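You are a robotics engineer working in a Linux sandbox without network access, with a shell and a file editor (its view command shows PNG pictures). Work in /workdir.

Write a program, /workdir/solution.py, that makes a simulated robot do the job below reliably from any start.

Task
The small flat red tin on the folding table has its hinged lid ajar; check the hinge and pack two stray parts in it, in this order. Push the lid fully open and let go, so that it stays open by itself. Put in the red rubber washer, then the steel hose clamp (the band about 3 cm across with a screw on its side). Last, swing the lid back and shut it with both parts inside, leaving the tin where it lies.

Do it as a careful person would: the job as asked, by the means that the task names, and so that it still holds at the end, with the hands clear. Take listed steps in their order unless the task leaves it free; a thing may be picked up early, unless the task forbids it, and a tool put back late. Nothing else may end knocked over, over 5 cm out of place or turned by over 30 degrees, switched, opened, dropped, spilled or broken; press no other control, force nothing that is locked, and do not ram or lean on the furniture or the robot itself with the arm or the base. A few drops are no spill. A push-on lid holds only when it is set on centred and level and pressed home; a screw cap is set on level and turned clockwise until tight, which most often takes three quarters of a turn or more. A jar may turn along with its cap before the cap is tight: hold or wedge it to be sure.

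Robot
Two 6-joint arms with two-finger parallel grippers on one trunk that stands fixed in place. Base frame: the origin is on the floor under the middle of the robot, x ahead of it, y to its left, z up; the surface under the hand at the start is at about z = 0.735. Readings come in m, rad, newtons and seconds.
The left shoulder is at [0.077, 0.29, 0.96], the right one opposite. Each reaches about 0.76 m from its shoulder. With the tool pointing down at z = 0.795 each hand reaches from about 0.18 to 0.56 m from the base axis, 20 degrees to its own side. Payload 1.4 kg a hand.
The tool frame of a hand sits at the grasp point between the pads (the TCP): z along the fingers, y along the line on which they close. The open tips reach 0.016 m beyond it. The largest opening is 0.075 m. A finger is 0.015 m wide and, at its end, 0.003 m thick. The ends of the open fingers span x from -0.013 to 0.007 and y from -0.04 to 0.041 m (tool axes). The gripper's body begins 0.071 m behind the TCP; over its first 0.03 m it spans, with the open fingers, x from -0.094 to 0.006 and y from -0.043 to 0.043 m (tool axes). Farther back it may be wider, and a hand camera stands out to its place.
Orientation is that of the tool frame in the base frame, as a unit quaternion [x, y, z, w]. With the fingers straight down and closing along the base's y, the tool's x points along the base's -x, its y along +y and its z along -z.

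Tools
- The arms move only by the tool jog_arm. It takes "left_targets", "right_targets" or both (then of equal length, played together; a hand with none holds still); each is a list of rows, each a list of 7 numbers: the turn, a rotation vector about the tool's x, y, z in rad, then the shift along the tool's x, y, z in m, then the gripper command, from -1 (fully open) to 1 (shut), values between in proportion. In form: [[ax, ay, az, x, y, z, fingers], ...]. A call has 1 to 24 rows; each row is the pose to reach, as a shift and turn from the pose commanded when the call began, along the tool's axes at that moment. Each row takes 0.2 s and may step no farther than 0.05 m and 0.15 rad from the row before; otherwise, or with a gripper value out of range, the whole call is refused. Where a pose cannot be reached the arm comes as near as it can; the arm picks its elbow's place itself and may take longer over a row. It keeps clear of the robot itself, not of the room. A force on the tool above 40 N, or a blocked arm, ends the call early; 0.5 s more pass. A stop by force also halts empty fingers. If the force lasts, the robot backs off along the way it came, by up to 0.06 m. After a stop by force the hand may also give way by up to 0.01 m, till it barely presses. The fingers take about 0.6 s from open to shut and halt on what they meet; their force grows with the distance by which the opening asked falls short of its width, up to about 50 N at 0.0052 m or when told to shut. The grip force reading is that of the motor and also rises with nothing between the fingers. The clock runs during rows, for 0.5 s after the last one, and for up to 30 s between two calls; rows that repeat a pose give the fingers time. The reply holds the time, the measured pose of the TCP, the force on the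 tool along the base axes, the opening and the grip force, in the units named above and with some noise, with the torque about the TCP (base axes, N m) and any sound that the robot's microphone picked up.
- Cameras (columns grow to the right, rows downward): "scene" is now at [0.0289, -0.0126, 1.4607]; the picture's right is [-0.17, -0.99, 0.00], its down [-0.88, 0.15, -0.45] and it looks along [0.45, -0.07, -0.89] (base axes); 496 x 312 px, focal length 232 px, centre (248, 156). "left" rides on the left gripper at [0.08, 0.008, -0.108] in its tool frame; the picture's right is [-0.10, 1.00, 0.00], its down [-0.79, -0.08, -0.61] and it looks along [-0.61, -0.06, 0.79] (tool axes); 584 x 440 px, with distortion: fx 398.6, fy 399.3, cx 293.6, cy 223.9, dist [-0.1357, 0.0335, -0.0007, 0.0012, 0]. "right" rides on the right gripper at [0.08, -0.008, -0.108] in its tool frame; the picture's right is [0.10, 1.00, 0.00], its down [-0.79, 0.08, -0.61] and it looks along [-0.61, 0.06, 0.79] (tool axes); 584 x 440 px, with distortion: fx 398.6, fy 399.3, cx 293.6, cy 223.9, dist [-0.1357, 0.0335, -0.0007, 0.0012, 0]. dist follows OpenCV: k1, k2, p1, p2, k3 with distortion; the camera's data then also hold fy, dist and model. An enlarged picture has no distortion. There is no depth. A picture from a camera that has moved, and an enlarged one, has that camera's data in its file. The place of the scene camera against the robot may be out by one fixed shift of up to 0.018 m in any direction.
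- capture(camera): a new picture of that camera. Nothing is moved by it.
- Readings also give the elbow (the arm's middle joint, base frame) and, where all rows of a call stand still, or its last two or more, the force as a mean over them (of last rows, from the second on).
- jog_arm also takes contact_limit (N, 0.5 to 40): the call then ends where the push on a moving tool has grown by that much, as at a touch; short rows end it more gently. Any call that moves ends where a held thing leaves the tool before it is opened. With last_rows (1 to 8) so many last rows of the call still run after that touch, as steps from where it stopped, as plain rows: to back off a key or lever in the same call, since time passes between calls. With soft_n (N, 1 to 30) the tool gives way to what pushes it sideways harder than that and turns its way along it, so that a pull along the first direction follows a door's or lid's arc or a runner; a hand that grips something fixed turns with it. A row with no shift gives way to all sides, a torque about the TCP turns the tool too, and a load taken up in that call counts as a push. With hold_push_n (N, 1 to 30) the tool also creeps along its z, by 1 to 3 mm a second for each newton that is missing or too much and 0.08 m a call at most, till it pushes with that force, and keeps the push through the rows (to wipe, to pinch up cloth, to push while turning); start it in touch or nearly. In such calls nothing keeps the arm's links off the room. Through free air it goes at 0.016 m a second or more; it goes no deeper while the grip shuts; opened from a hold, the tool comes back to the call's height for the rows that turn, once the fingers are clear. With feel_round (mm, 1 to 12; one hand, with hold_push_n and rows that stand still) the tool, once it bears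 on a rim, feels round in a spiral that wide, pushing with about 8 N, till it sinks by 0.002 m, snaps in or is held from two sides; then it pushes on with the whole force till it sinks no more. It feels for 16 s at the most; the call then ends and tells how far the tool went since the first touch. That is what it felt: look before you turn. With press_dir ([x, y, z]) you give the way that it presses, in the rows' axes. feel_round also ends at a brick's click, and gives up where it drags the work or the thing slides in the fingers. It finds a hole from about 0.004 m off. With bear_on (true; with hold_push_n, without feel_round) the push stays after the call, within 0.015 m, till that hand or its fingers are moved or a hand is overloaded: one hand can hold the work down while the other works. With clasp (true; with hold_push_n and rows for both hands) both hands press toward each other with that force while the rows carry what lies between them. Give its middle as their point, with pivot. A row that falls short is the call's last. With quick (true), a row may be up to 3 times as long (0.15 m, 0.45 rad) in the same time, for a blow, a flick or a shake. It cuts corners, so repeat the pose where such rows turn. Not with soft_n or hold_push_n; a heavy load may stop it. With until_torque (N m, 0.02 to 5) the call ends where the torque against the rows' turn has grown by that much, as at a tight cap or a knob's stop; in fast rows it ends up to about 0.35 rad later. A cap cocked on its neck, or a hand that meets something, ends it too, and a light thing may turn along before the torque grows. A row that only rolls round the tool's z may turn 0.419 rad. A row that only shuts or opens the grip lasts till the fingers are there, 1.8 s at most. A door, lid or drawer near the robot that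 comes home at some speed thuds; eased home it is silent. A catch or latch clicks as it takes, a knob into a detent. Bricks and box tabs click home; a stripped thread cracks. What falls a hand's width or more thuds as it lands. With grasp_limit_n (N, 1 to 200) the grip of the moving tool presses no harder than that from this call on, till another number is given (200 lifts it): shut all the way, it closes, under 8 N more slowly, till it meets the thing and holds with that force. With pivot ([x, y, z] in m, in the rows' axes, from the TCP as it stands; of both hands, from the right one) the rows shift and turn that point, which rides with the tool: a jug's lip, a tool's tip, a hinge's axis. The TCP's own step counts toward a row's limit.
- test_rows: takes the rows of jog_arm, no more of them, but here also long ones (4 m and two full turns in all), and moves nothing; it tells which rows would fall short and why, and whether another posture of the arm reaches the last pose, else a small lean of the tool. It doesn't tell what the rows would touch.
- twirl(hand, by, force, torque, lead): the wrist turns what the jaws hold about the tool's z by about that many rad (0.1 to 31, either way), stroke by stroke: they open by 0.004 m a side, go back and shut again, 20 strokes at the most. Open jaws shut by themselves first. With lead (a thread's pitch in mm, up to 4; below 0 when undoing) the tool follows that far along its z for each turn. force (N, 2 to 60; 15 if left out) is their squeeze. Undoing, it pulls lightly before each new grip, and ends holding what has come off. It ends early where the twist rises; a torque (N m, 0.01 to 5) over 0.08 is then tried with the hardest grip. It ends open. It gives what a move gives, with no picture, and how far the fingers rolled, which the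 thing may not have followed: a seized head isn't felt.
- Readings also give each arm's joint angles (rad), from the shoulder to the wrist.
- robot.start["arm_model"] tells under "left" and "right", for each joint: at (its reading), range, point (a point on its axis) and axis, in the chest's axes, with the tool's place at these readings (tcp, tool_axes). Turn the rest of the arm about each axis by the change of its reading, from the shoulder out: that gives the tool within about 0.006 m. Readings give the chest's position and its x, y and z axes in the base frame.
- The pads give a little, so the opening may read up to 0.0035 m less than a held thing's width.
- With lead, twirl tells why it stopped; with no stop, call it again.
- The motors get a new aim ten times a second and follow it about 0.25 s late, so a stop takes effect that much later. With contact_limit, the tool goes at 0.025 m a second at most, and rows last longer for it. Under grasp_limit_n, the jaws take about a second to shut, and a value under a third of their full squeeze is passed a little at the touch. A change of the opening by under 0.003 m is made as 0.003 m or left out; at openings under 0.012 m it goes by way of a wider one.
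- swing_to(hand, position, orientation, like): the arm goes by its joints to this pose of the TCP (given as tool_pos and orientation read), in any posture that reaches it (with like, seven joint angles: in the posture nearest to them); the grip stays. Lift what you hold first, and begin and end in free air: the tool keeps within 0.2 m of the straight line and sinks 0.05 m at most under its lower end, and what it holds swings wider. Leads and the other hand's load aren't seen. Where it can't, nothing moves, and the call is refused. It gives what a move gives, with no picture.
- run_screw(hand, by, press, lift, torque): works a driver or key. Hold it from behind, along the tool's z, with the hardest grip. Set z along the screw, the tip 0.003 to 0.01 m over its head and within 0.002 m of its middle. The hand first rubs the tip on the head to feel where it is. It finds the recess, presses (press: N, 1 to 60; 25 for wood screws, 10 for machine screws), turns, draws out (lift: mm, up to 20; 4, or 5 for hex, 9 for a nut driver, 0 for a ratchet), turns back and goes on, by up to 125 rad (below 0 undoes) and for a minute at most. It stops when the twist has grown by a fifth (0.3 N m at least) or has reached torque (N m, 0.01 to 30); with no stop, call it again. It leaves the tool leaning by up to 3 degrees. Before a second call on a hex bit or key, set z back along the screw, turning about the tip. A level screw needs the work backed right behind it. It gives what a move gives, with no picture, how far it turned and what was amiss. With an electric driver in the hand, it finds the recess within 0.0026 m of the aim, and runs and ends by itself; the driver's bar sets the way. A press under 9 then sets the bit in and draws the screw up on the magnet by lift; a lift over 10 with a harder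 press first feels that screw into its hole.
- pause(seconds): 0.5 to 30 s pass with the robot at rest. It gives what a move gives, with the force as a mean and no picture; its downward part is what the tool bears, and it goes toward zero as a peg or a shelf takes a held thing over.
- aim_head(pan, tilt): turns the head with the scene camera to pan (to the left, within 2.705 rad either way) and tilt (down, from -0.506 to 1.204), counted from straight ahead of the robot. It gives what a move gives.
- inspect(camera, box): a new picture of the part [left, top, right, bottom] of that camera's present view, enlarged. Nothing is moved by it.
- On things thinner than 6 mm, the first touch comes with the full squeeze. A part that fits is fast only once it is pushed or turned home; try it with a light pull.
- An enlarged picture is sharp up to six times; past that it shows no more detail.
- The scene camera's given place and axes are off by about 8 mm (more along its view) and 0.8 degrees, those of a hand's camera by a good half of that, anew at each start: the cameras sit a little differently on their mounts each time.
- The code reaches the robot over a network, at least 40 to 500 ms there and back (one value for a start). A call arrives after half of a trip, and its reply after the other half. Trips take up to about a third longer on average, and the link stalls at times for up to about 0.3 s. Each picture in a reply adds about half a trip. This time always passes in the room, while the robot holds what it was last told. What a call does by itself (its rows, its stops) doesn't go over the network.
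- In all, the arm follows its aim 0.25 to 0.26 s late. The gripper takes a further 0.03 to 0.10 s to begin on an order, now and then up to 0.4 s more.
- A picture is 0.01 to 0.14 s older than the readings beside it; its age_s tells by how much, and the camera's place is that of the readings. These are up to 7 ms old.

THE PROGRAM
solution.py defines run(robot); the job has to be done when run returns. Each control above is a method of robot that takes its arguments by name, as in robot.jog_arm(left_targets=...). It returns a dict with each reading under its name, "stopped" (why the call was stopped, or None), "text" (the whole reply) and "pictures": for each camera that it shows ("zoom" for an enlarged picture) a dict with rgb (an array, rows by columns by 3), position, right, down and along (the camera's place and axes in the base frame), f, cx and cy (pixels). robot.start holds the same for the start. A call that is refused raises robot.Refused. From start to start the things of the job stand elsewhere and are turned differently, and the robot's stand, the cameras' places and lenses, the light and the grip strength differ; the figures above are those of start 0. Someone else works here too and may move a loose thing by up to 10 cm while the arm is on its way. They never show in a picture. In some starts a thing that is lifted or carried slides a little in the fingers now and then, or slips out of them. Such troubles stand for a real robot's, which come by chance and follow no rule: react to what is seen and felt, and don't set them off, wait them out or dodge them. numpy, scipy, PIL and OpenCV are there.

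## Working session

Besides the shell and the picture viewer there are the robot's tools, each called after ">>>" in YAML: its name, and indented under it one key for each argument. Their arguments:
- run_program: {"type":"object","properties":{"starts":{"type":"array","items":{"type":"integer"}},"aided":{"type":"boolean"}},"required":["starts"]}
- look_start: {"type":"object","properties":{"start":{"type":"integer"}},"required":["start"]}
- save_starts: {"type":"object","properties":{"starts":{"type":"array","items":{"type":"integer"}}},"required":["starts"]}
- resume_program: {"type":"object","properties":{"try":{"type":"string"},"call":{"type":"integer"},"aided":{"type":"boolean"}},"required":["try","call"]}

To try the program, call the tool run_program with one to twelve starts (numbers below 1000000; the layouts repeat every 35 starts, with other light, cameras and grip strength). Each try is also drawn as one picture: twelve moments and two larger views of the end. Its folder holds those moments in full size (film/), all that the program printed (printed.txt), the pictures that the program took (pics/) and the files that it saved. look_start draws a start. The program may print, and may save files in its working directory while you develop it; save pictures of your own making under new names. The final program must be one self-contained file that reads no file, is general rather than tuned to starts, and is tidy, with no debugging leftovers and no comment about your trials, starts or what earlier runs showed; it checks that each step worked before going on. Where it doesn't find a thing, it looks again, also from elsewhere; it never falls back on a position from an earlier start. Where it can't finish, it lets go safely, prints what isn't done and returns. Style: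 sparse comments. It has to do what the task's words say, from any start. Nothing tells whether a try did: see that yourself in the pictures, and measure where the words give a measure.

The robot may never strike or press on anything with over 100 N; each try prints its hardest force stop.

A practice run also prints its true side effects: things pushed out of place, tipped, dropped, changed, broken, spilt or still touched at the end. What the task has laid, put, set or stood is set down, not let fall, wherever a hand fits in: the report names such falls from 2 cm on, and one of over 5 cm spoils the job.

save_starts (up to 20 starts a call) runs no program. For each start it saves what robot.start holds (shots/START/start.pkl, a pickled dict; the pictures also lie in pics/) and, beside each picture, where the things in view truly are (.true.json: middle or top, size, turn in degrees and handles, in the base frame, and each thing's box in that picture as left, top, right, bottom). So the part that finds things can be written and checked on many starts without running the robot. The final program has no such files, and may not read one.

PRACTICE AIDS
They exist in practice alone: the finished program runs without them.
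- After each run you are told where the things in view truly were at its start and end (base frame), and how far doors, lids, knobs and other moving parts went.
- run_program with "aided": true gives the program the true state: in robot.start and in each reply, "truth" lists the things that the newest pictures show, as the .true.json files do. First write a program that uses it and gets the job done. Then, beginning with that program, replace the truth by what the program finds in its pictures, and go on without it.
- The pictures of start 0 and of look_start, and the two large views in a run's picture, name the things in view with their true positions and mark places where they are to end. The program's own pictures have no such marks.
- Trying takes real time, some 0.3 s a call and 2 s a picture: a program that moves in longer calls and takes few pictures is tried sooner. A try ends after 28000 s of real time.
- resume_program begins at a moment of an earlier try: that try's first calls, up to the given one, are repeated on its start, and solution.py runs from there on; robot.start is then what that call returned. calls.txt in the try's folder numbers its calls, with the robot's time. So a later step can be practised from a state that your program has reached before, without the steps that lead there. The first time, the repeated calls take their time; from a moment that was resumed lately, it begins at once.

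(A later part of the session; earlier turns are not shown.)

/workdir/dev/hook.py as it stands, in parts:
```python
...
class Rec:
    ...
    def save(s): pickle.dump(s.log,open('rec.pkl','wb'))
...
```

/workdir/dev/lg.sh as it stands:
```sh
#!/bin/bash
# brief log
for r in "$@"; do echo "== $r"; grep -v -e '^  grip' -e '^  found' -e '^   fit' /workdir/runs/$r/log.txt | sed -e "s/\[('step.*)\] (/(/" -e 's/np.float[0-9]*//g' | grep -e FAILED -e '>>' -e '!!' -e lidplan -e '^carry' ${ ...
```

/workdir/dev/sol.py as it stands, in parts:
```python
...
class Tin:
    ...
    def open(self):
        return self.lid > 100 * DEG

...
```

```bash
cd /workdir; EXTRA='DROP\|found\|press\|close look\|^check' dev/lg.sh 027_start23 027_start32 027_start33 | cut -c1-210
```

```text
== 027_start23
check t=37 call 18 (0.4097 -0.0706 yaw -156.8 lid 44.8) TRUE (0.4110 -0.0710 yaw -157.6 lid 44.7) n [  19 -217    3] t0 h [ -40 -109    4] t0
check t=64 call 30 (0.4034 -0.0680 yaw -157.1 lid 44.9) TRUE (0.4110 -0.0710 yaw -157.6 lid 44.7) n [  19 -217    3] t0 h [ -40 -109    4] t0
check t=64 call 31 (0.4034 -0.0680 yaw -157.1 lid 44.9) TRUE (0.4110 -0.0710 yaw -157.6 lid 44.7) n [  19 -217    3] t0 h [ -40 -109    4] t0
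lidplan 45->130 c2.2 P r [11 67] lean39@   7 x@ 105 H l [-35 -33] lean40@-131 x@ -41
  press left 4.5 [ 1.1  1.1 -1. ] (0.4110 -0.0710 yaw -157.6 lid 44.7) n [  19 -217    3] t0 h [ -40 -109    4] t0
check t=151 call 64 (0.4026 -0.0695 yaw -156.7 lid 130.0) TRUE (0.4100 -0.0720 yaw -157.0 lid 130.0) n [  15 -217    3] t0 h [ -42 -109    4] t0
carry washer c0.8 right z [ 0.    0.17 -0.98] y [-1.  0.  0.] [-0.98  0.17  0.  ] to [24.  2.  4.]
  close look washer [((0.83), [-2.5, 3.0])]
  press right 1.6 [1.  1.7 3.4] (0.4100 -0.0720 yaw -157.0 lid 130.0) n [  15 -217    3] t0 h [ -42 -109    4] t0
  DROP washer [ 21. -91.  49.] wall 55
FAILED 87 Failed('dropped') (0.4100 -0.0720 yaw -157.0 lid 130.0) n [ 21 -89   3] t0 h [ -42 -109    4] t0
check t=206 call 91 (0.4025 -0.0694 yaw -156.7 lid 130.0) TRUE (0.4100 -0.0720 yaw -157.0 lid 130.0) n [ 21 -89   3] t0 h [ -42 -109    4] t0
carry washer c0.6 right z [ 0.  0. -1.] y [-0.5  -0.87  0.  ] [-0.77 -0.64  0.  ] to [-24.   2.   4.]
  close look washer [((0.83), [-0.5, 0.5])]
  press right 1.6 [-1.  -1.2  1.7] (0.4100 -0.0720 yaw -157.0 lid 130.0) n [ 21 -89   3] t0 h [ -42 -109    4] t0
check t=255 call 116 (0.4032 -0.0695 yaw -156.7 lid 130.0) TRUE (0.4100 -0.0720 yaw -157.0 lid 130.0) n [-22   4   7] t0 h [ -42 -109    4] t0
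carry hose clamp c1.1 left z [ 0.16 -0.06 -0.98] y [0.34 0.94 0.  ] [0.94 0.34 0.  ] to [24. -8.  4.]
  close look hose clamp [((0.78), [1.0, 2.5]), ((0.32), [-11.5, 6.5])]
  press left 1.6 [0.1 1.6 0.7] (0.4100 -0.0720 yaw -157.0 lid 130.0) n [-22   4   7] t0 h [ -42 -109    4] t0
  DROP hose clamp [ 13. -26.  50.] wall -10
FAILED 135 Failed('dropped') (0.4100 -0.0720 yaw -157.0 lid 130.0) n [-22   4   7] t0 h [ 10 -31  22] t0
check t=303 call 139 (0.4034 -0.0682 yaw -156.7 lid 130.0) TRUE (0.4100 -0.0720 yaw -157.0 lid 130.0) n [-22   4   7] t0 h [ 10 -31  22] t0
lidplan 130->55 c0.8 P r [-45 136] lean37@  70 x@ -13 H l [-37 -15] lean42@ -53 x@  19
  press left 4.5 [-1.6  2.3 -1.3] (0.4100 -0.0720 yaw -157.0 lid 130.0) n [-23   4   7] t0 h [  9 -31  22] t0
check t=388 call 168 (0.4037 -0.0677 yaw -156.5 lid 55.1) TRUE (0.4100 -0.0710 yaw -157.0 lid 54.9) n [-23   4   7] t0 h [  9 -30  22] t0
lidplan 55->0 c0.0 P r [0 0] lean20@ -16 x@ -74 H -
  press right 4.0 [ 2.2 -0.3  5.3] (0.4110 -0.0700 yaw -157.0 lid 6.6) n [-23   4   7] t0 h [  9 -30  22] t7
check t=441 call 209 (0.4042 -0.0666 yaw -156.6 lid 6.7) TRUE (0.4110 -0.0700 yaw -157.0 lid 6.8) n [-23   4   7] t0 h [  9 -30  22] t7
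lidplan 7->0 c0.0 P r [0 0] lean 2@  32 x@ -38 H -
  press right 4.0 [-0.1 -0.7  5.8] (0.4110 -0.0700 yaw -157.0 lid 6.6) n [-23   4   7] t0 h [  9 -30  22] t7
check t=470 call 221 (0.4040 -0.0660 yaw -156.6 lid 6.6) TRUE (0.4110 -0.0700 yaw -157.0 lid 6.8) n [-23   4   7] t0 h [  9 -30  22] t7
lidplan 7->0 c0.0 P r [0 0] lean17@ -27 x@  84 H -
  press right 4.0 [ 0.3 -0.7  5.6] (0.4120 -0.0700 yaw -157.0 lid 6.6) n [-22   4   7] t0 h [ 10 -30  22] t7
check t=503 call 235 (0.4047 -0.0667 yaw -156.7 lid 6.6) TRUE (0.4120 -0.0700 yaw -157.0 lid 6.8) n [-22   4   7] t0 h [ 10 -30  22] t7
lidplan 7->0 c0.0 P r [0 0] lean 4@-135 x@  88 H -
  press right 4.0 [ 0.5 -0.4  5.9] (0.4120 -0.0700 yaw -157.0 lid 6.6) n [-22   4   7] t0 h [ 10 -30  22] t7
check t=534 call 247 (0.4046 -0.0669 yaw -156.7 lid 6.4) TRUE (0.4120 -0.0700 yaw -157.0 lid 6.8) n [-22   4   7] t0 h [ 10 -30  22] t7
lidplan 6->0 c0.0 P r [0 0] lean15@ 112 x@ -47 H -
  press right 4.0 [ 0.2 -0.9  5.3] (0.4120 -0.0700 yaw -157.0 lid 6.7) n [-23   3   7] t0 h [ 10 -31  22] t7
check t=563 call 260 (0.4041 -0.0660 yaw -156.7 lid 6.3) TRUE (0.4120 -0.0700 yaw -157.0 lid 6.8) n [-23   3   7] t0 h [ 10 -31  22] t7
lidplan 6->0 c0.0 P r [0 0] lean20@ -54 x@ 112 H -
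  press right 4.0 [ 0.3 -2.3  5.7] (0.4120 -0.0690 yaw -157.0 lid 6.6) n [-23   4   7] t0 h [  9 -30  22] t7
check t=598 call 274 (0.4052 -0.0665 yaw -156.7 lid 6.5) TRUE (0.4120 -0.0690 yaw -157.0 lid 6.8) n [-23   4   7] t0 h [  9 -30  22] t7
lidplan 6->0 c0.0 P r [0 0] lean 8@  96 x@ -59 H -
  press right 4.0 [ 0.6 -0.1  4.9] (0.4120 -0.0690 yaw -157.0 lid 6.7) n [-23   4   7] t0 h [  9 -30  22] t7
check t=627 call 287 (0.4049 -0.0653 yaw -156.7 lid 6.3) TRUE (0.4120 -0.0690 yaw -157.0 lid 6.8) n [-23   4   7] t0 h [  9 -30  22] t7
lidplan 6->0 c0.0 P r [0 0] lean28@  83 x@  43 H -
  press right 4.0 [ 0.2 -0.3  4.6] (0.4120 -0.0690 yaw -157.0 lid 6.7) n [-23   4   7] t0 h [  9 -30  22] t7
check t=657 call 300 (0.4055 -0.0656 yaw -156.7 lid 6.5) TRUE (0.4120 -0.0690 yaw -157.0 lid 6.8) n [-23   4   7] t0 h [  9 -30  22] t7
lidplan 7->0 c0.0 P l [0 0] lean34@ -45 x@-122 H -
  press left 4.0 [ 1.1 -3.4  5.1] (0.4130 -0.0690 yaw -157.0 lid 6.7) n [-22   4   7] t0 h [ 10 -30  22] t7
check t=689 call 314 (0.4063 -0.0654 yaw -156.7 lid 6.5) TRUE (0.4120 -0.0690 yaw -157.0 lid 6.8) n [-23   4   7] t0 h [  9 -30  22] t7
lidplan 6->0 c0.0 P r [0 0] lean28@  16 x@  46 H -
  >> tin moved [2. 1. 0.] call 322 ['push_lid', 'g', 'follow', 'follow', 'jog']
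  press right 4.0 [1.  0.9 4.5] (0.4140 -0.0680 yaw -157.0 lid 6.6) n [-21   5   7] t0 h [  9 -30  22] t7
check t=719 call 327 (0.4068 -0.0646 yaw -156.7 lid 6.4) TRUE (0.4140 -0.0680 yaw -157.0 lid 6.8) n [-21   5   7] t0 h [  9 -30  22] t7
lidplan 6->0 c0.0 P r [0 0] lean 0@ 123 x@ -79 H -
  press right 4.0 [-0.9 -1.8  5.7] (0.4140 -0.0680 yaw -157.0 lid 6.6) n [-21   5   7] t0 h [  9 -31  22] t7
check t=744 call 337 (0.4073 -0.0640 yaw -156.7 lid 6.5) TRUE (0.4140 -0.0680 yaw -157.0 lid 6.8) n [-21   5   7] t0 h [  9 -31  22] t7
lidplan 7->0 c0.0 P r [0 0] lean33@ -64 x@  52 H -
  press right 4.0 [ 1.  -0.8  6. ] (0.4140 -0.0680 yaw -157.0 lid 6.6) n [-21   5   7] t0 h [  9 -31  22] t7
check t=776 call 351 (0.4077 -0.0646 yaw -156.8 lid 6.3) TRUE (0.4140 -0.0680 yaw -157.0 lid 6.8) n [-21   5   7] t0 h [  9 -30  22] t7
lidplan 6->0 c0.0 P r [0 0] lean24@ -42 x@ -56 H -
  press right 4.0 [-0.7  0.6  5.5] (0.4140 -0.0680 yaw -157.0 lid 6.6) n [-21   5   7] t0 h [  9 -31  22] t7
check t=802 call 361 (0.4078 -0.0642 yaw -156.8 lid 6.4) TRUE (0.4140 -0.0680 yaw -157.0 lid 6.8) n [-21   5   7] t0 h [  9 -31  22] t7
lidplan 6->0 c0.0 P r [0 0] lean24@ -48 x@ -10 H -
  press right 4.0 [-0.1  1.1  5.6] (0.4150 -0.0670 yaw -157.0 lid 6.7) n [-20   5   7] t0 h [  9 -30  22] t7
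check t=832 call 375 (0.4082 -0.0642 yaw -156.8 lid 6.6) TRUE (0.4150 -0.0670 yaw -157.0 lid 6.8) n [-20   5   7] t0 h [  9 -30  22] t7
lidplan 7->0 c0.0 P r [0 0] lean24@ -58 x@  10 H -
  press right 4.0 [-0.2  0.1  4.9] (0.4150 -0.0670 yaw -157.0 lid 6.7) n [-20   5   7] t0 h [  9 -30  22] t7
check t=860 call 387 (0.4082 -0.0640 yaw -156.8 lid 6.4) TRUE (0.4150 -0.0670 yaw -157.0 lid 6.8) n [-20   5   7] t0 h [  9 -30  22] t7
lidplan 6->0 c0.0 P l [0 0] lean33@-101 x@-156 H -
  press left 4.0 [ 1.9 -2.7  4.7] (0.4150 -0.0680 yaw -157.0 lid 6.7) n [-20   4   7] t0 h [  9 -30  22] t7
check t=895 call 401 (0.4088 -0.0645 yaw -156.8 lid 6.5) TRUE (0.4150 -0.0680 yaw -157.0 lid 6.8) n [-20   4   7] t0 h [  9 -31  22] t7
lidplan 6->0 c0.0 P r [0 0] lean27@  99 x@ 105 H -
  press right 4.0 [1.1 0.4 4.7] (0.4150 -0.0670 yaw -157.0 lid 6.6) n [-20   5   7] t0 h [  9 -30  22] t7
check t=931 call 416 (0.4086 -0.0639 yaw -156.8 lid 6.4) TRUE (0.4150 -0.0670 yaw -157.0 lid 6.8) n [-20   5   7] t0 h [  9 -30  22] t7
lidplan 6->0 c0.0 P r [0 0] lean14@  50 x@  72 H -
  press right 4.0 [-1.7 -1.2  4.4] (0.4150 -0.0670 yaw -157.0 lid 6.7) n [-20   5   7] t0 h [  9 -30  22] t7
check t=962 call 429 (0.4088 -0.0642 yaw -156.8 lid 6.6) TRUE (0.4150 -0.0670 yaw -157.0 lid 6.8) n [-20   5   7] t0 h [  9 -30  22] t7
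lidplan 7->0 c0.0 P l [0 0] lean39@-112 x@-112 H -
  press left 4.0 [ 6.2 -6.9  5.3] (0.4150 -0.0670 yaw -157.0 lid 6.7) n [-20   5   7] t0 h [  9 -30  22] t7
== 027_start32
check t=38 call 18 (0.4500 -0.0074 yaw -176.7 lid 44.3) TRUE (0.4480 -0.0050 yaw -176.0 lid 44.7) n [  12 -184    3] t0 h [ 23 -80   4] t0
check t=66 call 30 (0.4440 -0.0089 yaw -176.5 lid 44.3) TRUE (0.4480 -0.0050 yaw -176.0 lid 44.7) n [  12 -184    3] t0 h [ 23 -80   4] t0
check t=66 call 31 (0.4441 -0.0090 yaw -176.5 lid 44.3) TRUE (0.4480 -0.0050 yaw -176.0 lid 44.7) n [  12 -184    3] t0 h [ 23 -80   4] t0
lidplan 44->130 c1.9 P r [43  0] lean37@   9 x@ 135 H l [ -4 -11] lean45@-110 x@ -11
  press left 4.5 [-0.1  1.3 -1.1] (0.4480 -0.0050 yaw -176.0 lid 44.7) n [  12 -184    3] t0 h [ 23 -80   4] t0
check t=151 call 60 (0.4429 -0.0084 yaw -176.4 lid 129.5) TRUE (0.4480 -0.0050 yaw -176.0 lid 130.0) n [  12 -184    3] t0 h [ 23 -80   4] t0
carry washer c0.7 left z [ 0.06 -0.16 -0.98] y [0.94 0.34 0.  ] [ 1. -0.  0.] to [24. -8.  4.]
  close look washer []
FAILED 70 Failed('the washer is not where it was') (0.4480 -0.0050 yaw -176.0 lid 130.0) n [ -74 -175    3] t0 h [ 23 -80   4] t0
check t=178 call 72 (0.4428 -0.0081 yaw -176.4 lid 129.6) TRUE (0.4480 -0.0050 yaw -176.0 lid 130.0) n [ -74 -175    3] t0 h [ 23 -80   4] t0
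carry washer c2.5 left z [ 0.25 -0.43 -0.87] y [0.87 0.5  0.  ] [ 1. -0.  0.] to [24. -8.  4.]
  close look washer [((0.87), [0.0, 4.0])]
  press left 1.6 [-0.6  0.6 -1.1] (0.4480 -0.0050 yaw -176.0 lid 130.0) n [ -74 -175    3] t0 h [ 23 -80   4] t0
check t=230 call 96 (0.4435 -0.0077 yaw -176.4 lid 129.6) TRUE (0.4480 -0.0050 yaw -176.0 lid 130.0) n [25 -4  7] t0 h [ 23 -80   4] t0
carry hose clamp c1.3 right z [ 0.  0. -1.] y [-0.34 -0.94  0.  ] [-0.77 -0.64  0.  ] to [-24.   2.   4.]
  close look hose clamp [((0.75), [0.5, -0.5]), ((0.32), [-26.0, 22.5])]
  press right 1.6 [-2.1 -1.4  0.5] (0.4480 -0.0050 yaw -176.0 lid 130.0) n [25 -4  7] t0 h [ 23 -80   4] t0
  DROP hose clamp [ -2. -35.  48.] wall -1
  >> tin moved [ 2.   2.  -1.1] call 115 ['carry', 'g', 'g', 'set_opening', 'jog']
FAILED 115 Failed('dropped') (0.4500 -0.0030 yaw -177.1 lid 130.0) n [25 -3  7] t0 h [  6 -19  15] t90
check t=286 call 120 (0.4445 -0.0067 yaw -177.1 lid 129.6) TRUE (0.4500 -0.0030 yaw -177.1 lid 130.0) n [25 -3  7] t0 h [  6 -19  15] t90
lidplan 130->55 c1.2 P r [ 1 46] lean44@  89 x@  -0 H l [-15 -12] lean41@-105 x@  -8
  >> tin moved [-2. -2.  0.] call 152 ['go_in', 'glide', 'follow', 'follow', 'jog']
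  press left 4.5 [-1.3  0.9 -1.1] (0.4480 -0.0060 yaw -177.1 lid 130.0) n [25 -4  7] t0 h [  8 -19  15] t90
check t=450 call 176 (0.4430 -0.0084 yaw -177.3 lid 51.1) TRUE (0.4480 -0.0060 yaw -177.1 lid 51.4) n [25 -3  7] t0 h [ 12 -20  15] t90
FAILED 204 Failed('the hose clamp was not found') (0.4480 -0.0060 yaw -177.1 lid 51.4) n [25 -3  7] t0 h [ 12 -20  15] t90
check t=533 call 205 (0.4431 -0.0087 yaw -177.3 lid 51.0) TRUE (0.4480 -0.0060 yaw -177.1 lid 51.4) n [25 -3  7] t0 h [ 12 -20  15] t90
FAILED 233 Failed('the hose clamp was not found') (0.4480 -0.0060 yaw -177.1 lid 51.4) n [25 -3  7] t0 h [ 12 -20  15] t90
check t=617 call 234 (0.4431 -0.0088 yaw -177.3 lid 51.0) TRUE (0.4480 -0.0060 yaw -177.1 lid 51.4) n [25 -3  7] t0 h [ 12 -20  15] t90
carry hose clamp c39.7 left z [ 0.22 -0.6  -0.77] y [0.94 0.34 0.  ] [0.87 0.5  0.  ] to [-120.  -45.    0.]
FAILED 262 Failed('no hand can reach the hose clamp') (0.4480 -0.0060 yaw -177.1 lid 51.4) n [25 -3  7] t0 h [ 12 -20  15] t90
check t=700 call 263 (0.4432 -0.0089 yaw -177.3 lid 51.0) TRUE (0.4480 -0.0060 yaw -177.1 lid 51.4) n [25 -3  7] t0 h [ 12 -20  15] t90
carry hose clamp c56.1 left z [-0.11 -0.63 -0.77] y [ 0.98 -0.17  0.  ] [0.94 0.34 0.  ] to [-120.  -45.    0.]
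FAILED 291 Failed('no hand can reach the hose clamp') (0.4480 -0.0060 yaw -177.1 lid 51.4) n [25 -3  7] t0 h [ 12 -20  15] t90
check t=783 call 292 (0.4430 -0.0088 yaw -177.3 lid 51.1) TRUE (0.4480 -0.0060 yaw -177.1 lid 51.4) n [25 -3  7] t0 h [ 12 -20  15] t90
carry hose clamp c67.7 left z [-0.11 -0.63 -0.77] y [ 0.98 -0.17  0.  ] [0.94 0.34 0.  ] to [-120.  -45.    0.]
FAILED 320 Failed('no hand can reach the hose clamp') (0.4480 -0.0060 yaw -177.1 lid 51.4) n [25 -3  7] t0 h [ 12 -20  15] t90
check t=866 call 321 (0.4431 -0.0088 yaw -177.3 lid 51.0) TRUE (0.4480 -0.0060 yaw -177.1 lid 51.4) n [25 -3  7] t0 h [ 12 -20  15] t90
carry hose clamp c56.7 left z [-0.11 -0.63 -0.77] y [ 0.98 -0.17  0.  ] [0.94 0.34 0.  ] to [-120.  -45.    0.]
FAILED 349 Failed('no hand can reach the hose clamp') (0.4480 -0.0060 yaw -177.1 lid 51.4) n [25 -3  7] t0 h [ 12 -20  15] t90
check t=950 call 350 (0.4432 -0.0089 yaw -177.3 lid 51.0) TRUE (0.4480 -0.0060 yaw -177.1 lid 51.4) n [25 -3  7] t0 h [ 12 -20  15] t90
carry hose clamp c58.5 left z [ 0.56  0.32 -0.77] y [ 0.5  -0.87  0.  ] [ 0.64 -0.77  0.  ] to [-135.  -45.    0.]
FAILED 378 Failed('no hand can reach the hose clamp') (0.4480 -0.0060 yaw -177.1 lid 51.4) n [25 -3  7] t0 h [ 12 -20  15] t90
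check t=1034 call 379 (0.4433 -0.0089 yaw -177.3 lid 51.0) TRUE (0.4480 -0.0060 yaw -177.1 lid 51.4) n [25 -3  7] t0 h [ 12 -20  15] t90
carry hose clamp c34.3 right z [ 0.25 -0.43 -0.87] y [0.87 0.5  0.  ] [-0.17  0.98  0.  ] to [-105.  -60.    0.]
FAILED 408 Failed('no hand can reach the hose clamp') (0.4480 -0.0060 yaw -177.1 lid 51.4) n [25 -3  7] t0 h [ 12 -20  15] t90
== 027_start33
check t=32 call 18 (0.4342 -0.0833 yaw -4.9 lid 44.3) TRUE (0.4250 -0.0840 yaw -5.1 lid 45.0) n [-82 200   3] t0 h [-101   87    4] t0
check t=55 call 30 (0.4259 -0.0880 yaw -5.0 lid 44.2) TRUE (0.4250 -0.0840 yaw -5.1 lid 45.0) n [-82 200   3] t0 h [-101   87    4] t0
check t=55 call 31 (0.4262 -0.0879 yaw -5.0 lid 44.2) TRUE (0.4250 -0.0840 yaw -5.1 lid 45.0) n [-82 200   3] t0 h [-101   87    4] t0
lidplan 44->130 c4.0 P r [-8  0] lean40@ -64 x@-165 H l [-59 -19] lean46@ 134 x@  45
  press left 4.5 [-2.   1.8 -2.9] (0.4250 -0.0840 yaw -5.1 lid 44.9) n [-82 200   3] t0 h [-101   87    4] t0
check t=136 call 66 (0.4240 -0.0869 yaw -4.9 lid 129.5) TRUE (0.4260 -0.0840 yaw -5.1 lid 130.0) n [-83 200   3] t0 h [-102   87    4] t0
carry washer c1.0 right z [-0.06  0.16 -0.98] y [-0.94 -0.34  0.  ] [-1.  0.  0.] to [-24.  -8.   4.]
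  close look washer [((0.79), [4.0, 4.0])]
  press right 1.6 [0.9 3.5 2.9] (0.4260 -0.0840 yaw -5.1 lid 130.0) n [-83 200   3] t0 h [-102   87    4] t0
  DROP washer [-58.  -9.  51.] wall -2
FAILED 90 Failed('dropped') (0.4260 -0.0840 yaw -5.1 lid 130.0) n [-58  -8  21] t0 h [-102   87    4] t0
check t=184 call 94 (0.4240 -0.0868 yaw -4.9 lid 129.6) TRUE (0.4260 -0.0840 yaw -5.1 lid 130.0) n [-58  -8  21] t0 h [-102   87    4] t0
carry washer c4.9 left z [-0.   -0.64 -0.77] y [ 1. -0.  0.] [ 1. -0.  0.] to [-24.   2.   4.]
  close look washer [((0.4), [3.5, -41.0]), ((0.28), [2.0, -22.0])]
FAILED 118 Failed('the washer is not where it was') (0.4260 -0.0840 yaw -5.1 lid 130.0) n [-58  -8  21] t0 h [-102   87    4] t0
check t=238 call 121 (0.4243 -0.0869 yaw -4.9 lid 129.6) TRUE (0.4260 -0.0840 yaw -5.1 lid 130.0) n [-58  -8  21] t0 h [-102   87    4] t0
carry hose clamp c3.0 left z [ 0.32 -0.38 -0.87] y [0.77 0.64 0.  ] [ 1. -0.  0.] to [10.  2.  4.]
  close look hose clamp [((0.73), [-2.0, 3.0]), ((0.34), [5.5, -11.0])]
  press left 1.6 [-2.3  1.8 -1.8] (0.4260 -0.0840 yaw -5.1 lid 130.0) n [-58  -8  21] t0 h [-102   87    4] t0
FAILED 152 Failed('the hose clamp is not in the fingers') (0.4260 -0.0840 yaw -5.1 lid 130.0) n [-58  -8  21] t0 h [-94  80   4] t0
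check t=309 call 156 (0.4247 -0.0868 yaw -4.9 lid 129.7) TRUE (0.4260 -0.0840 yaw -5.1 lid 130.0) n [-58  -8  21] t0 h [-94  80   4] t0
carry hose clamp c3.2 left z [ 0.41 -0.49 -0.77] y [0.77 0.64 0.  ] [ 1. -0.  0.] to [24. -8.  4.]
  close look hose clamp [((0.74), [-2.5, 3.0]), ((0.46), [-15.5, 19.5])]
  press left 1.6 [-0.5  1.2 -1.6] (0.4260 -0.0840 yaw -5.1 lid 130.0) n [-58  -8  21] t0 h [-94  80   4] t0
  !! stopped 171 stopped in row 8 (left hand): the held thing left the tool; the commanded pose is now the measured one
FAILED 171 Failed('the left arm did not get through (stopped in row 8 (left hand): the held thing left the tool; the commanded pose is now the measured one)') (0.4260 -0.0840 yaw -5.1 lid 13
check t=343 call 175 (0.4249 -0.0872 yaw -4.9 lid 129.7) TRUE (0.4260 -0.0840 yaw -5.1 lid 130.0) n [-58  -8  21] t0 h [-117   74   11] t90
lidplan 130->55 c1.5 P l [-35   0] lean39@  71 x@-105 H r [-58 -18] lean32@-132 x@ -42
  >> tin moved [4. 3. 0.] call 213 ['g', 'press', 'follow', 'follow', 'jog']
  press right 4.5 [4.  4.4 4.9] (0.4310 -0.0800 yaw -5.1 lid 130.0) n [-57  -8  21] t4 h [-122   69   11] t90
FAILED 213 Failed('the hand did not come to rest on the tin') (0.4310 -0.0800 yaw -5.1 lid 130.0) n [-57  -8  21] t4 h [-122   69   11] t90
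check t=463 call 218 (0.4280 -0.0850 yaw -5.4 lid 129.7) TRUE (0.4310 -0.0800 yaw -5.1 lid 130.0) n [-53 -11  14] t90 h [-122   69   11] t90
lidplan 130->55 c1.4 P l [-29  20] lean38@  72 x@-106 H r [-52 -32] lean38@-167 x@ -76
  press right 4.5 [-1.   1.8 -1. ] (0.4310 -0.0800 yaw -5.1 lid 130.0) n [-53 -11  14] t90 h [-122   69   11] t90
check t=614 call 276 (0.4299 -0.0849 yaw -4.9 lid 56.4) TRUE (0.4310 -0.0810 yaw -5.1 lid 57.3) n [-53 -11  14] t90 h [-122   70   11] t90
FAILED 305 Failed('the hose clamp was not found') (0.4310 -0.0810 yaw -5.1 lid 57.3) n [-53 -11  14] t90 h [-122   70   11] t90
check t=682 call 306 (0.4302 -0.0847 yaw -4.9 lid 56.4) TRUE (0.4310 -0.0810 yaw -5.1 lid 57.3) n [-53 -11  14] t90 h [-122   70   11] t90
FAILED 335 Failed('the hose clamp was not found') (0.4310 -0.0810 yaw -5.1 lid 57.3) n [-53 -11  14] t90 h [-122   70   11] t90
check t=752 call 336 (0.4303 -0.0845 yaw -4.9 lid 56.3) TRUE (0.4310 -0.0810 yaw -5.1 lid 57.3) n [-53 -11  14] t90 h [-122   70   11] t90
FAILED 365 Failed('the hose clamp was not found') (0.4310 -0.0810 yaw -5.1 lid 57.3) n [-53 -11  14] t90 h [-122   70   11] t90
check t=822 call 366 (0.4302 -0.0845 yaw -4.9 lid 56.3) TRUE (0.4310 -0.0810 yaw -5.1 lid 57.3) n [-53 -11  14] t90 h [-122   70   11] t90
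FAILED 395 Failed('the hose clamp was not found') (0.4310 -0.0810 yaw -5.1 lid 57.3) n [-53 -11  14] t90 h [-122   70   11] t90
check t=892 call 396 (0.4304 -0.0844 yaw -4.9 lid 56.3) TRUE (0.4310 -0.0810 yaw -5.1 lid 57.3) n [-53 -11  14] t90 h [-122   70   11] t90
FAILED 426 Failed('the hose clamp was not found') (0.4310 -0.0810 yaw -5.1 lid 57.3) n [-53 -11  14] t90 h [-122   70   11] t90
```

```bash
cd /workdir; EXTRA='DROP\|found\|close look' dev/lg.sh 027_start28 027_start55| cut -c1-210; grep -e ROW -e '!!' runs/027_start22/log.txt | cut -c1-170
```

```text
== 027_start28
lidplan 44->130 c2.4 P r [  3 123] lean37@ -41 x@   8 H l [-49 -33] lean45@-167 x@ -77
carry washer c3.0 left z [ 0.17  0.   -0.98] y [0. 1. 0.] [0. 1. 0.] to [-24.  -8.   4.]
  close look washer [((0.26), [37.0, 6.0]), ((0.22), [24.0, 9.5])]
FAILED 79 Failed('the washer is not where it was') (0.3630 0.0380 yaw -88.3 lid 130.0) n [-44 109   3] t0 h [-132   41    4] t0
carry washer c3.5 left z [ 0.17  0.03 -0.98] y [-0.17  0.98  0.  ] [0. 1. 0.] to [-24.  -8.   4.]
  close look washer [((0.19), [40.0, 19.5]), ((0.18), [41.0, 3.5])]
FAILED 102 Failed('the washer is not where it was') (0.3630 0.0380 yaw -88.3 lid 130.0) n [-44 109   3] t0 h [-132   41    4] t0
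carry washer c3.7 left z [ 0.17  0.   -0.98] y [0. 1. 0.] [0. 1. 0.] to [-24.  -8.   4.]
  close look washer [((0.16), [29.0, -17.5])]
FAILED 125 Failed('the washer is not where it was') (0.3630 0.0380 yaw -88.3 lid 130.0) n [-44 109   3] t0 h [-132   41    4] t0
carry washer c4.2 left z [-0.09 -0.15 -0.98] y [-0.87  0.5   0.  ] [-0.94  0.34  0.  ] to [-24.  -8.   4.]
  close look washer [((0.85), [-1.5, -3.0]), ((0.13), [-40.0, 38.5])]
carry hose clamp c1.5 left z [ 0.03  0.17 -0.98] y [-0.98  0.17  0.  ] [0. 1. 0.] to [24. -8.  4.]
  close look hose clamp [((0.74), [1.0, 2.0]), ((0.73), [1.0, 2.5])]
  DROP hose clamp [-57. -10.  51.] wall -3
FAILED 188 Failed('dropped') (0.3630 0.0380 yaw -88.9 lid 127.7) n [-23  -9   7] t0 h [-100  -22    4] t180
carry hose clamp c1.1 left z [ 0.17 -0.03 -0.98] y [0.17 0.98 0.  ] [0. 1. 0.] to [24. -8.  4.]
  close look hose clamp [((0.73), [0.0, 2.5]), ((0.72), [0.0, 2.5])]
lidplan 127->55 c0.9 P l [-20  62] lean42@ 166 x@-113 H r [ -8 -18] lean37@ -48 x@  18
lidplan 53->0 c0.0 P l [0 0] lean33@ 148 x@-154 H -
  !! call 284 heard: thud
== 027_start55
lidplan 44->130 c2.5 P r [26 15] lean36@  11 x@ 113 H l [-35  -5] lean49@-107 x@ -31
  !! call 44 right hand out of reach, approached as far as the arm can: row 20 (row 20: the arm would meet the other arm; short by 0.007 m and 0.017 rad)
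FAILED 44 Failed('the right arm did not get through (it fell short)') (0.3760 -0.0380 yaw 176.6 lid 44.5) n [  2 -72   3] t0 h [108 -49   4] t0
lidplan 44->130 c2.5 P r [10  7] lean40@   7 x@ 105 H l [-35  -2] lean55@-113 x@ -38
  !! call 64 right hand out of reach, approached as far as the arm can: row 20 (row 20: the arm would meet the other arm; short by 0.005 m and 0.017 rad)
FAILED 64 Failed('the right arm did not get through (it fell short)') (0.3760 -0.0380 yaw 176.6 lid 44.1) n [  2 -72   3] t0 h [108 -49   4] t0
lidplan 43->130 c2.5 P l [-5  0] lean33@-118 x@  37 H r [ 44 -37] lean34@   3 x@  93
carry washer c0.7 right z [ 0.06  0.16 -0.98] y [-0.94  0.34  0.  ] [-0.98  0.17  0.  ] to [24. -8.  4.]
  close look washer [((0.84), [0.5, 1.0]), ((0.09), [39.0, -42.5])]
  DROP washer [ 14. -39.  49.] wall 3
FAILED 116 Failed('dropped') (0.3760 -0.0390 yaw 176.6 lid 130.0) n [ 15 -39  30] t1 h [108 -50   4] t0
carry washer c0.7 right z [-0.03  0.17 -0.98] y [-0.98 -0.17  0.  ] [-1.  0.  0.] to [24. -8.  4.]
  close look washer [((0.8), [-1.5, 1.5]), ((0.23), [-1.0, -19.0])]
carry hose clamp c1.2 right z [-0.03 -0.17 -0.98] y [-0.98  0.17  0.  ] [-1.  0.  0.] to [-24.   2.   4.]
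  close look hose clamp [((0.72), [-0.5, 0.5]), ((0.42), [-31.0, -18.5])]
  DROP hose clamp [ 97. -48.  47.] wall 41
FAILED 165 Failed('dropped') (0.3760 -0.0390 yaw 176.6 lid 130.0) n [ 24 -11   7] t180 h [108 -50   4] t0
carry hose clamp c1.2 left z [-0.06 -0.16 -0.98] y [ 0.94 -0.34  0.  ] [ 1. -0.  0.] to [-24.  -8.   4.]
  close look hose clamp [((0.6), [-0.5, 0.5]), ((0.59), [-0.5, 0.5])]
lidplan 130->55 c2.3 P r [-11  90] lean41@  97 x@   2 H l [ 11 -35] lean27@ -40 x@  50
lidplan 52->0 c0.0 P l [0 0] lean14@ -85 x@ -71 H -
  !! call 261 heard: thud
  ROW tip [ 3. 11. 66.] (0.4030 -0.0370 yaw 171.4 lid 50.2) n [ 20 [3.8, -4.0, -1.6]
  ROW tip [ 3.  7. 63.] (0.4030 -0.0370 yaw 171.4 lid 45.2) n [ 20 [2.7, -4.6, -0.3]
  ROW tip [ 3.  2. 60.] (0.4030 -0.0370 yaw 171.4 lid 39.0) n [ 20 [3.5, -4.5, -0.7]
  ROW tip [ 3. -2. 56.] (0.4030 -0.0370 yaw 171.4 lid 33.6) n [ 20 [5.5, -6.4, -1.4]
  ROW tip [ 5. -6. 48.] (0.4030 -0.0370 yaw 171.4 lid 23.9) n [ 20 [3.5, -4.5, -0.5]
  ROW tip [ 4. -9. 45.] (0.4030 -0.0370 yaw 171.4 lid 20.3) n [ 20 [-1.4, 0.3, 0.8]
  ROW tip [  3. -10.  43.] (0.4030 -0.0370 yaw 171.4 lid 18.2) n [ 20 [1.7, -2.2, -0.5]
  ROW tip [  3. -12.  40.] (0.4030 -0.0370 yaw 171.4 lid 15.1) n [ 20 [2.0, -2.3, 1.0]
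  ROW tip [  2. -13.  37.] (0.4030 -0.0370 yaw 171.4 lid 11.8) n [ 20 [-1.7, 0.9, 1.2]
  ROW tip [  3. -15.  33.] (0.4030 -0.0370 yaw 171.4 lid 7.5) n [ 20  [1.4, -1.7, 1.9]
  ROW tip [  3. -15.  31.] (0.4030 -0.0370 yaw 171.4 lid 6.0) n [ 20  [0.1, -1.6, 1.3]
  ROW tip [  3. -15.  29.] (0.4030 -0.0370 yaw 171.4 lid 4.1) n [ 20  [-2.2, 0.9, 1.3]
  ROW tip [  1. -13.  30.] (0.4030 -0.0370 yaw 171.4 lid 4.1) n [ 20  [1.0, -2.0, 1.2]
  ROW tip [  1. -14.  29.] (0.4030 -0.0370 yaw 171.4 lid 3.5) n [ 20  [-2.4, 2.3, 2.1]
  !! call 234 heard: thud
```

```bash
cd /workdir; ls runs/027_start28/pics | sed -n 1,200p | grep png | tr '\n' ' '; echo; sed -n 72,82p runs/027_start28/calls.txt | cut -c1-160; grep -c thud runs/026*/log.txt; EXTRA='DROP\|press\|close look' dev/lg.sh 021_start12 | cut -c1-250
```

```text
000_left.png 000_right.png 000_scene.png 005_scene.png 006_zoom.png 007_zoom.png 009_left.png 012_left.png 015_left.png 017_left.png 020_left.png 022_zoom.png 025_right.png 027_right.png 030_right.png 032_right.png 035_right.png 038_zoom.png 039_zoom.png 040_zoom.png 041_zoom.png 042_zoom.png 043_zoom.png 044_zoom.png 048_left.png 058_right.png 074_zoom.png 075_zoom.png 076_zoom.png 077_zoom.png 078_zoom.png 079_zoom.png 080_zoom.png 081_zoom.png 082_zoom.png 083_zoom.png 084_zoom.png 088_left.png 092_left.png 098_left.png 099_zoom.png 102_zoom.png 103_zoom.png 104_zoom.png 105_zoom.png 106_zoom.png 107_zoom.png 108_zoom.png 109_zoom.png 110_zoom.png 111_zoom.png 112_zoom.png 115_left.png 119_left.png 125_left.png 126_zoom.png 129_zoom.png 130_zoom.png 131_zoom.png 132_zoom.png 133_zoom.png 134_zoom.png 135_zoom.png 136_zoom.png 137_zoom.png 138_zoom.png 139_zoom.png 142_left.png 145_left.png 151_left.png 152_zoom.png 155_zoom.png 156_zoom.png 157_zoom.png 158_zoom.png 159_zoom.png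 160_zoom.png 161_zoom.png 162_zoom.png 163_zoom.png 164_zoom.png 165_zoom.png 168_left.png 171_left.png 177_left.png 178_zoom.png 179_left.png 180_zoom.png 190_left.png 200_zoom.png 201_zoom.png 202_zoom.png 203_zoom.png 204_zoom.png 205_zoom.png 210_left.png 211_zoom.png 212_left.png 213_zoom.png 226_zoom.png 
72 156.5 s jog_arm
73 156.7 s capture
74 162.3 s jog_arm
75 169.1 s jog_arm
76 173.7 s jog_arm
77 174.8 s jog_arm
78 175.0 s capture
79 175.3 s inspect
80 180.4 s jog_arm
81 180.6 s inspect
82 181.0 s inspect
runs/026_start108/log.txt:1
runs/026_start20/log.txt:1
runs/026_start21/log.txt:1
runs/026_start26/log.txt:1
runs/026_start59/log.txt:1
runs/026_start61/log.txt:1
runs/026_start73/log.txt:1
runs/026_start96/log.txt:0
== 021_start12
FAILED 12 Failed('the tin was not found') (0.4250 -0.1340 yaw -5.1 lid 45.0) n [ 2 86  3] t0 h [-93 252   4] t0
carry washer c0.8 right z [ 0.  0. -1.] y [-0.87  0.5   0.  ] [-0.87  0.5   0.  ] to [ -0. 120.   0.]
  close look washer [((0.82), [-0.5, 1.0])]
FAILED 67 Failed('the tin has moved') (0.4250 -0.1340 yaw -5.1 lid 45.0) n [ 2 86  3] t0 h [-93 252   4] t0
carry washer c1.0 right z [ 0.  0. -1.] y [-0.87  0.5   0.  ] [-0.87  0.5   0.  ] to [ -0. 120.   0.]
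  close look washer [((0.82), [-1.5, 2.0])]
FAILED 85 Failed('the tin has moved') (0.4250 -0.1340 yaw -5.1 lid 45.0) n [ 2 86  3] t0 h [-93 252   4] t0
carry washer c1.0 left z [-0.06 -0.16 -0.98] y [ 0.94 -0.34  0.  ] [ 0.94 -0.34  0.  ] to [ -0. 120.   0.]
  close look washer [((0.9), [1.0, 0.5])]
  press left 1.6 [-1.2  0.4  0.2] (0.4250 -0.1340 yaw -5.1 lid 45.0) n [ 2 86  3] t0 h [-93 252   4] t0
lidplan 45->130 c2.6 P r [-7  7] lean33@ -58 x@-173 H l [-56 -34] lean40@ 162 x@  66
  press left 3.5 [-0.3 -0.6  0.4] (0.4250 -0.1340 yaw -5.1 lid 45.0) n [  4 116   3] t0 h [-93 252   4] t0
carry washer c3.3 right z [ 0.03  0.17 -0.98] y [-0.98  0.17  0.  ] [-0.98  0.17  0.  ] to [-24.  -8.   4.]
  close look washer [((0.29), [-39.0, -20.0]), ((0.18), [-41.0, 5.0])]
FAILED 177 Failed('the washer is not where it was') (0.4260 -0.1330 yaw -5.7 lid 130.0) n [  2 115   3] t0 h [-96 250   4] t0
carry washer c2.4 left z [-0.22 -0.6  -0.77] y [ 0.94 -0.34  0.  ] [ 0.94 -0.34  0.  ] to [-24.  -8.   4.]
  close look washer [((0.83), [2.0, -1.0])]
  press left 1.6 [-2.6  1.6 -0.5] (0.4260 -0.1330 yaw -5.7 lid 130.0) n [  2 115   3] t0 h [-96 250   4] t0
  !! stopped 210 stopped in row 13 (left hand): the held thing left the tool; the commanded pose is now the measured one
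FAILED 210 Failed('the left arm did not get through (stopped in row 13 (left hand): the held thing left the tool; the commanded pose is now the measured one)') (0.4260 -0.1330 yaw -5.7 lid 1
carry hose clamp c2.1 right z [ 0.15  0.09 -0.98] y [-0.5   0.87  0.  ] [-0.98  0.17  0.  ] to [24.  2.  4.]
  close look hose clamp [((0.72), [1.5, -2.0]), ((0.71), [2.0, -2.5])]
  press right 1.6 [1.6 0.6 2.7] (0.4260 -0.1330 yaw -5.7 lid 130.0) n [-36 -14   7] t180 h [-96 250   4] t0
lidplan 130->55 c1.2 P l [-21  17] lean41@  68 x@-107 H r [-41 -33] lean31@-131 x@ -42
  >> tin moved [2.  1.  0.6] call 279 ['hold_tin', 'g', 'press', 'follow', 'jog']
  press right 3.5 [0.1 1.9 0.6] (0.4280 -0.1320 yaw -5.1 lid 130.0) n [-35 -13   7] t180 h [24  3  8] t0
lidplan 55->0 c0.0 P r [0 0] lean11@ 116 x@-127 H -
  !! call 306 heard: thud
  press right 4.0 [ 0.3 -0.5 -0.2] (0.4290 -0.1320 yaw -5.1 lid -0.0) n [-36 -13   7] t180 h [23  3  8] t0
FAILED 320 Failed('the tin was not found') (0.4290 -0.1320 yaw -5.1 lid -0.0) n [-36 -13   7] t180 h [23  3  8] t0
FAILED 330 Failed('the tin was not found') (0.4290 -0.1320 yaw -5.1 lid -0.0) n [-36 -13   7] t180 h [23  3  8] t0
FAILED 340 Failed('the tin was not found') (0.4290 -0.1320 yaw -5.1 lid -0.0) n [-36 -13   7] t180 h [23  3  8] t0
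FAILED 350 Failed('the tin was not found') (0.4290 -0.1320 yaw -5.1 lid -0.0) n [-36 -13   7] t180 h [23  3  8] t0
```

```bash
cd /workdir; grep -e '^  grip' -e '^carry' -e FAILED -e press runs/027_start33/log.txt | sed -n 1,40p | cut -c1-150; python - <<'E'
from PIL import Image
import glob
fs=['runs/027_start28/pics/098_left.png','runs/027_start28/pics/099_zoom.png']
ims=[Image.open(f).convert('RGB') for f in fs]
W=sum(i.width for i in ims); H=max(i.height for i in ims)
o=Image.new('RGB',(W,H)); x=0
for i in ims: o.paste(i,(x,0)); x+=i.width
o.save('dev/v.png'); print(o.size)
E
```

```text
  grip left (0,) 0.0 34.6
  press left 4.5 [-2.   1.8 -2.9] (0.4250 -0.0840 yaw -5.1 lid 44.9) n [-82 200   3] t0 h [-101   87    4] t0
  grip right (0,) 0.0 38.9
carry washer c1.0 right z [-0.06  0.16 -0.98] y [-0.94 -0.34  0.  ] [-1.  0.  0.] to [-24.  -8.   4.]
  grip right (0.039,) 0.0389 0.0
  press right 1.6 [0.9 3.5 2.9] (0.4260 -0.0840 yaw -5.1 lid 130.0) n [-83 200   3] t0 h [-102   87    4] t0
  grip right (0,) 0.0186 14.4
  grip right (0.045,) 0.0448 0.0
  grip right (0,) 0.0 0.1
FAILED 90 Failed('dropped') [('step', 1378), ('pack', 1334), ('carry', 1548), ('carry', 1312), ('g', 1545)] (0.4260 -0.0840 yaw -5.1 lid 130.0) n [-58
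carry washer c4.9 left z [-0.   -0.64 -0.77] y [ 1. -0.  0.] [ 1. -0.  0.] to [-24.   2.   4.]
  grip left (0.039,) 0.0389 0.2
FAILED 118 Failed('the washer is not where it was') [('step', 1378), ('pack', 1334), ('carry', 1539), ('carry', 1301), ('look_closely', 1239)] (0.4260
carry hose clamp c3.0 left z [ 0.32 -0.38 -0.87] y [0.77 0.64 0.  ] [ 1. -0.  0.] to [10.  2.  4.]
  grip left (0.047,) 0.047 0.0
  press left 1.6 [-2.3  1.8 -1.8] (0.4260 -0.0840 yaw -5.1 lid 130.0) n [-58  -8  21] t0 h [-102   87    4] t0
  grip left (0,) 0.0132 15.1
  grip left (0.047,) 0.0473 0.1
FAILED 152 Failed('the hose clamp is not in the fingers') [('step', 1378), ('pack', 1334), ('carry', 1548), ('carry', 1310), ('check_grip', 1288)] (0.
carry hose clamp c3.2 left z [ 0.41 -0.49 -0.77] y [0.77 0.64 0.  ] [ 1. -0.  0.] to [24. -8.  4.]
  grip left (0.047,) 0.0473 0.0
  press left 1.6 [-0.5  1.2 -1.6] (0.4260 -0.0840 yaw -5.1 lid 130.0) n [-58  -8  21] t0 h [-94  80   4] t0
  grip left (0,) 0.0232 15.5
FAILED 171 Failed('the left arm did not get through (stopped in row 8 (left hand): the held thing left the tool; the commanded pose is now the measure
  grip right (0,) 0.0 0.1
  >> tin moved [4. 3. 0.] call 213 ['g', 'press', 'follow', 'follow', 'jog']
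  press right 4.5 [4.  4.4 4.9] (0.4310 -0.0800 yaw -5.1 lid 130.0) n [-57  -8  21] t4 h [-122   69   11] t90
FAILED 213 Failed('the hand did not come to rest on the tin') [('step', 1370), ('swing_lid', 1279), ('hold_tin', 1252)] (0.4310 -0.0800 yaw -5.1 lid 1
  grip right (0,) 0.0 0.1
  press right 4.5 [-1.   1.8 -1. ] (0.4310 -0.0800 yaw -5.1 lid 130.0) n [-53 -11  14] t90 h [-122   69   11] t90
  grip left (0,) 0.0 7.2
FAILED 305 Failed('the hose clamp was not found') [('step', 1361), ('g', 1457), ('find_parts', 1230)] (0.4310 -0.0810 yaw -5.1 lid 57.3) n [-53 -11  1
FAILED 335 Failed('the hose clamp was not found') [('step', 1361), ('g', 1457), ('find_parts', 1230)] (0.4310 -0.0810 yaw -5.1 lid 57.3) n [-53 -11  1
FAILED 365 Failed('the hose clamp was not found') [('step', 1361), ('g', 1457), ('find_parts', 1230)] (0.4310 -0.0810 yaw -5.1 lid 57.3) n [-53 -11  1
FAILED 395 Failed('the hose clamp was not found') [('step', 1361), ('g', 1457), ('find_parts', 1230)] (0.4310 -0.0810 yaw -5.1 lid 57.3) n [-53 -11  1
FAILED 426 Failed('the hose clamp was not found') [('step', 1361), ('g', 1457), ('find_parts', 1230)] (0.4310 -0.0810 yaw -5.1 lid 57.3) n [-53 -11  1
(1168, 443)
```

View /workdir/dev/v.png

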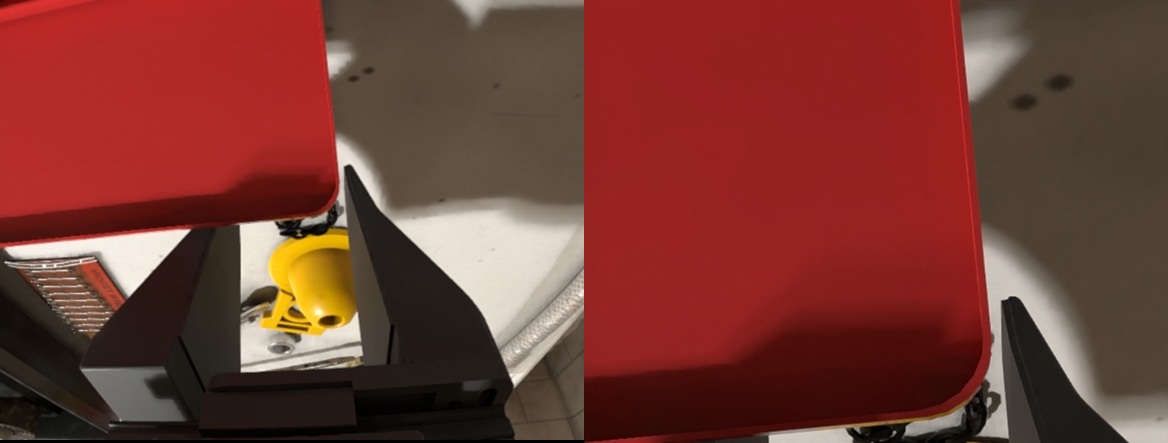

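```bash
cd /workdir; ls runs/027_start33/pics | grep png | sed -n 45,85p | tr '\n' ' '; echo; sed -n 138,174p runs/027_start33/calls.txt | tr '\n' ';'
```

```text
123_zoom.png 124_zoom.png 125_zoom.png 126_zoom.png 129_left.png 134_left.png 142_left.png 143_zoom.png 147_zoom.png 148_zoom.png 149_zoom.png 150_zoom.png 151_zoom.png 152_zoom.png 153_zoom.png 154_zoom.png 155_zoom.png 156_zoom.png 157_zoom.png 160_left.png 163_left.png 168_left.png 174_left.png 175_zoom.png 176_left.png 186_zoom.png 187_zoom.png 188_zoom.png 189_zoom.png 190_zoom.png 191_zoom.png 196_left.png 197_zoom.png 198_left.png 207_zoom.png 208_zoom.png 209_zoom.png 210_zoom.png 211_zoom.png 212_zoom.png 213_zoom.png 
138 269.9 s jog_arm;139 275.7 s jog_arm;140 275.8 s capture;141 280.6 s jog_arm;142 286.2 s jog_arm;143 290.9 s jog_arm;144 292.0 s jog_arm;145 292.1 s capture;146 292.3 s inspect;147 292.6 s capture;148 293.9 s jog_arm;149 294.8 s jog_arm;150 296.8 s jog_arm;151 300.4 s jog_arm;152 302.0 s jog_arm;153 302.9 s jog_arm;154 304.7 s jog_arm;155 309.4 s jog_arm;156 309.6 s inspect;157 309.9 s inspect;158 310.1 s inspect;159 310.2 s inspect;160 310.4 s inspect;161 310.6 s inspect;162 319.0 s jog_arm;163 323.9 s jog_arm;164 325.0 s jog_arm;165 325.1 s capture;166 325.3 s inspect;167 325.6 s capture;168 327.1 s jog_arm;169 329.1 s jog_arm;170 332.1 s jog_arm;171 335.4 s jog_arm;172 336.2 s jog_arm;173 338.1 s jog_arm;174 342.8 s jog_arm;
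```

```bash
cd /workdir; python - <<'E'
from PIL import Image
import glob
fs=['runs/027_start33/pics/%s.png'%n for n in ('174_left','175_zoom','196_left','197_zoom')]
ims=[Image.open(f).convert('RGB').resize((584,440)) for f in fs]
o=Image.new('RGB',(1168,880))
for k,i in enumerate(ims): o.paste(i,(k%2*584,k//2*440))
o.save('dev/v.png'); print(o.size)
E
```

```text
(1168, 880)
```

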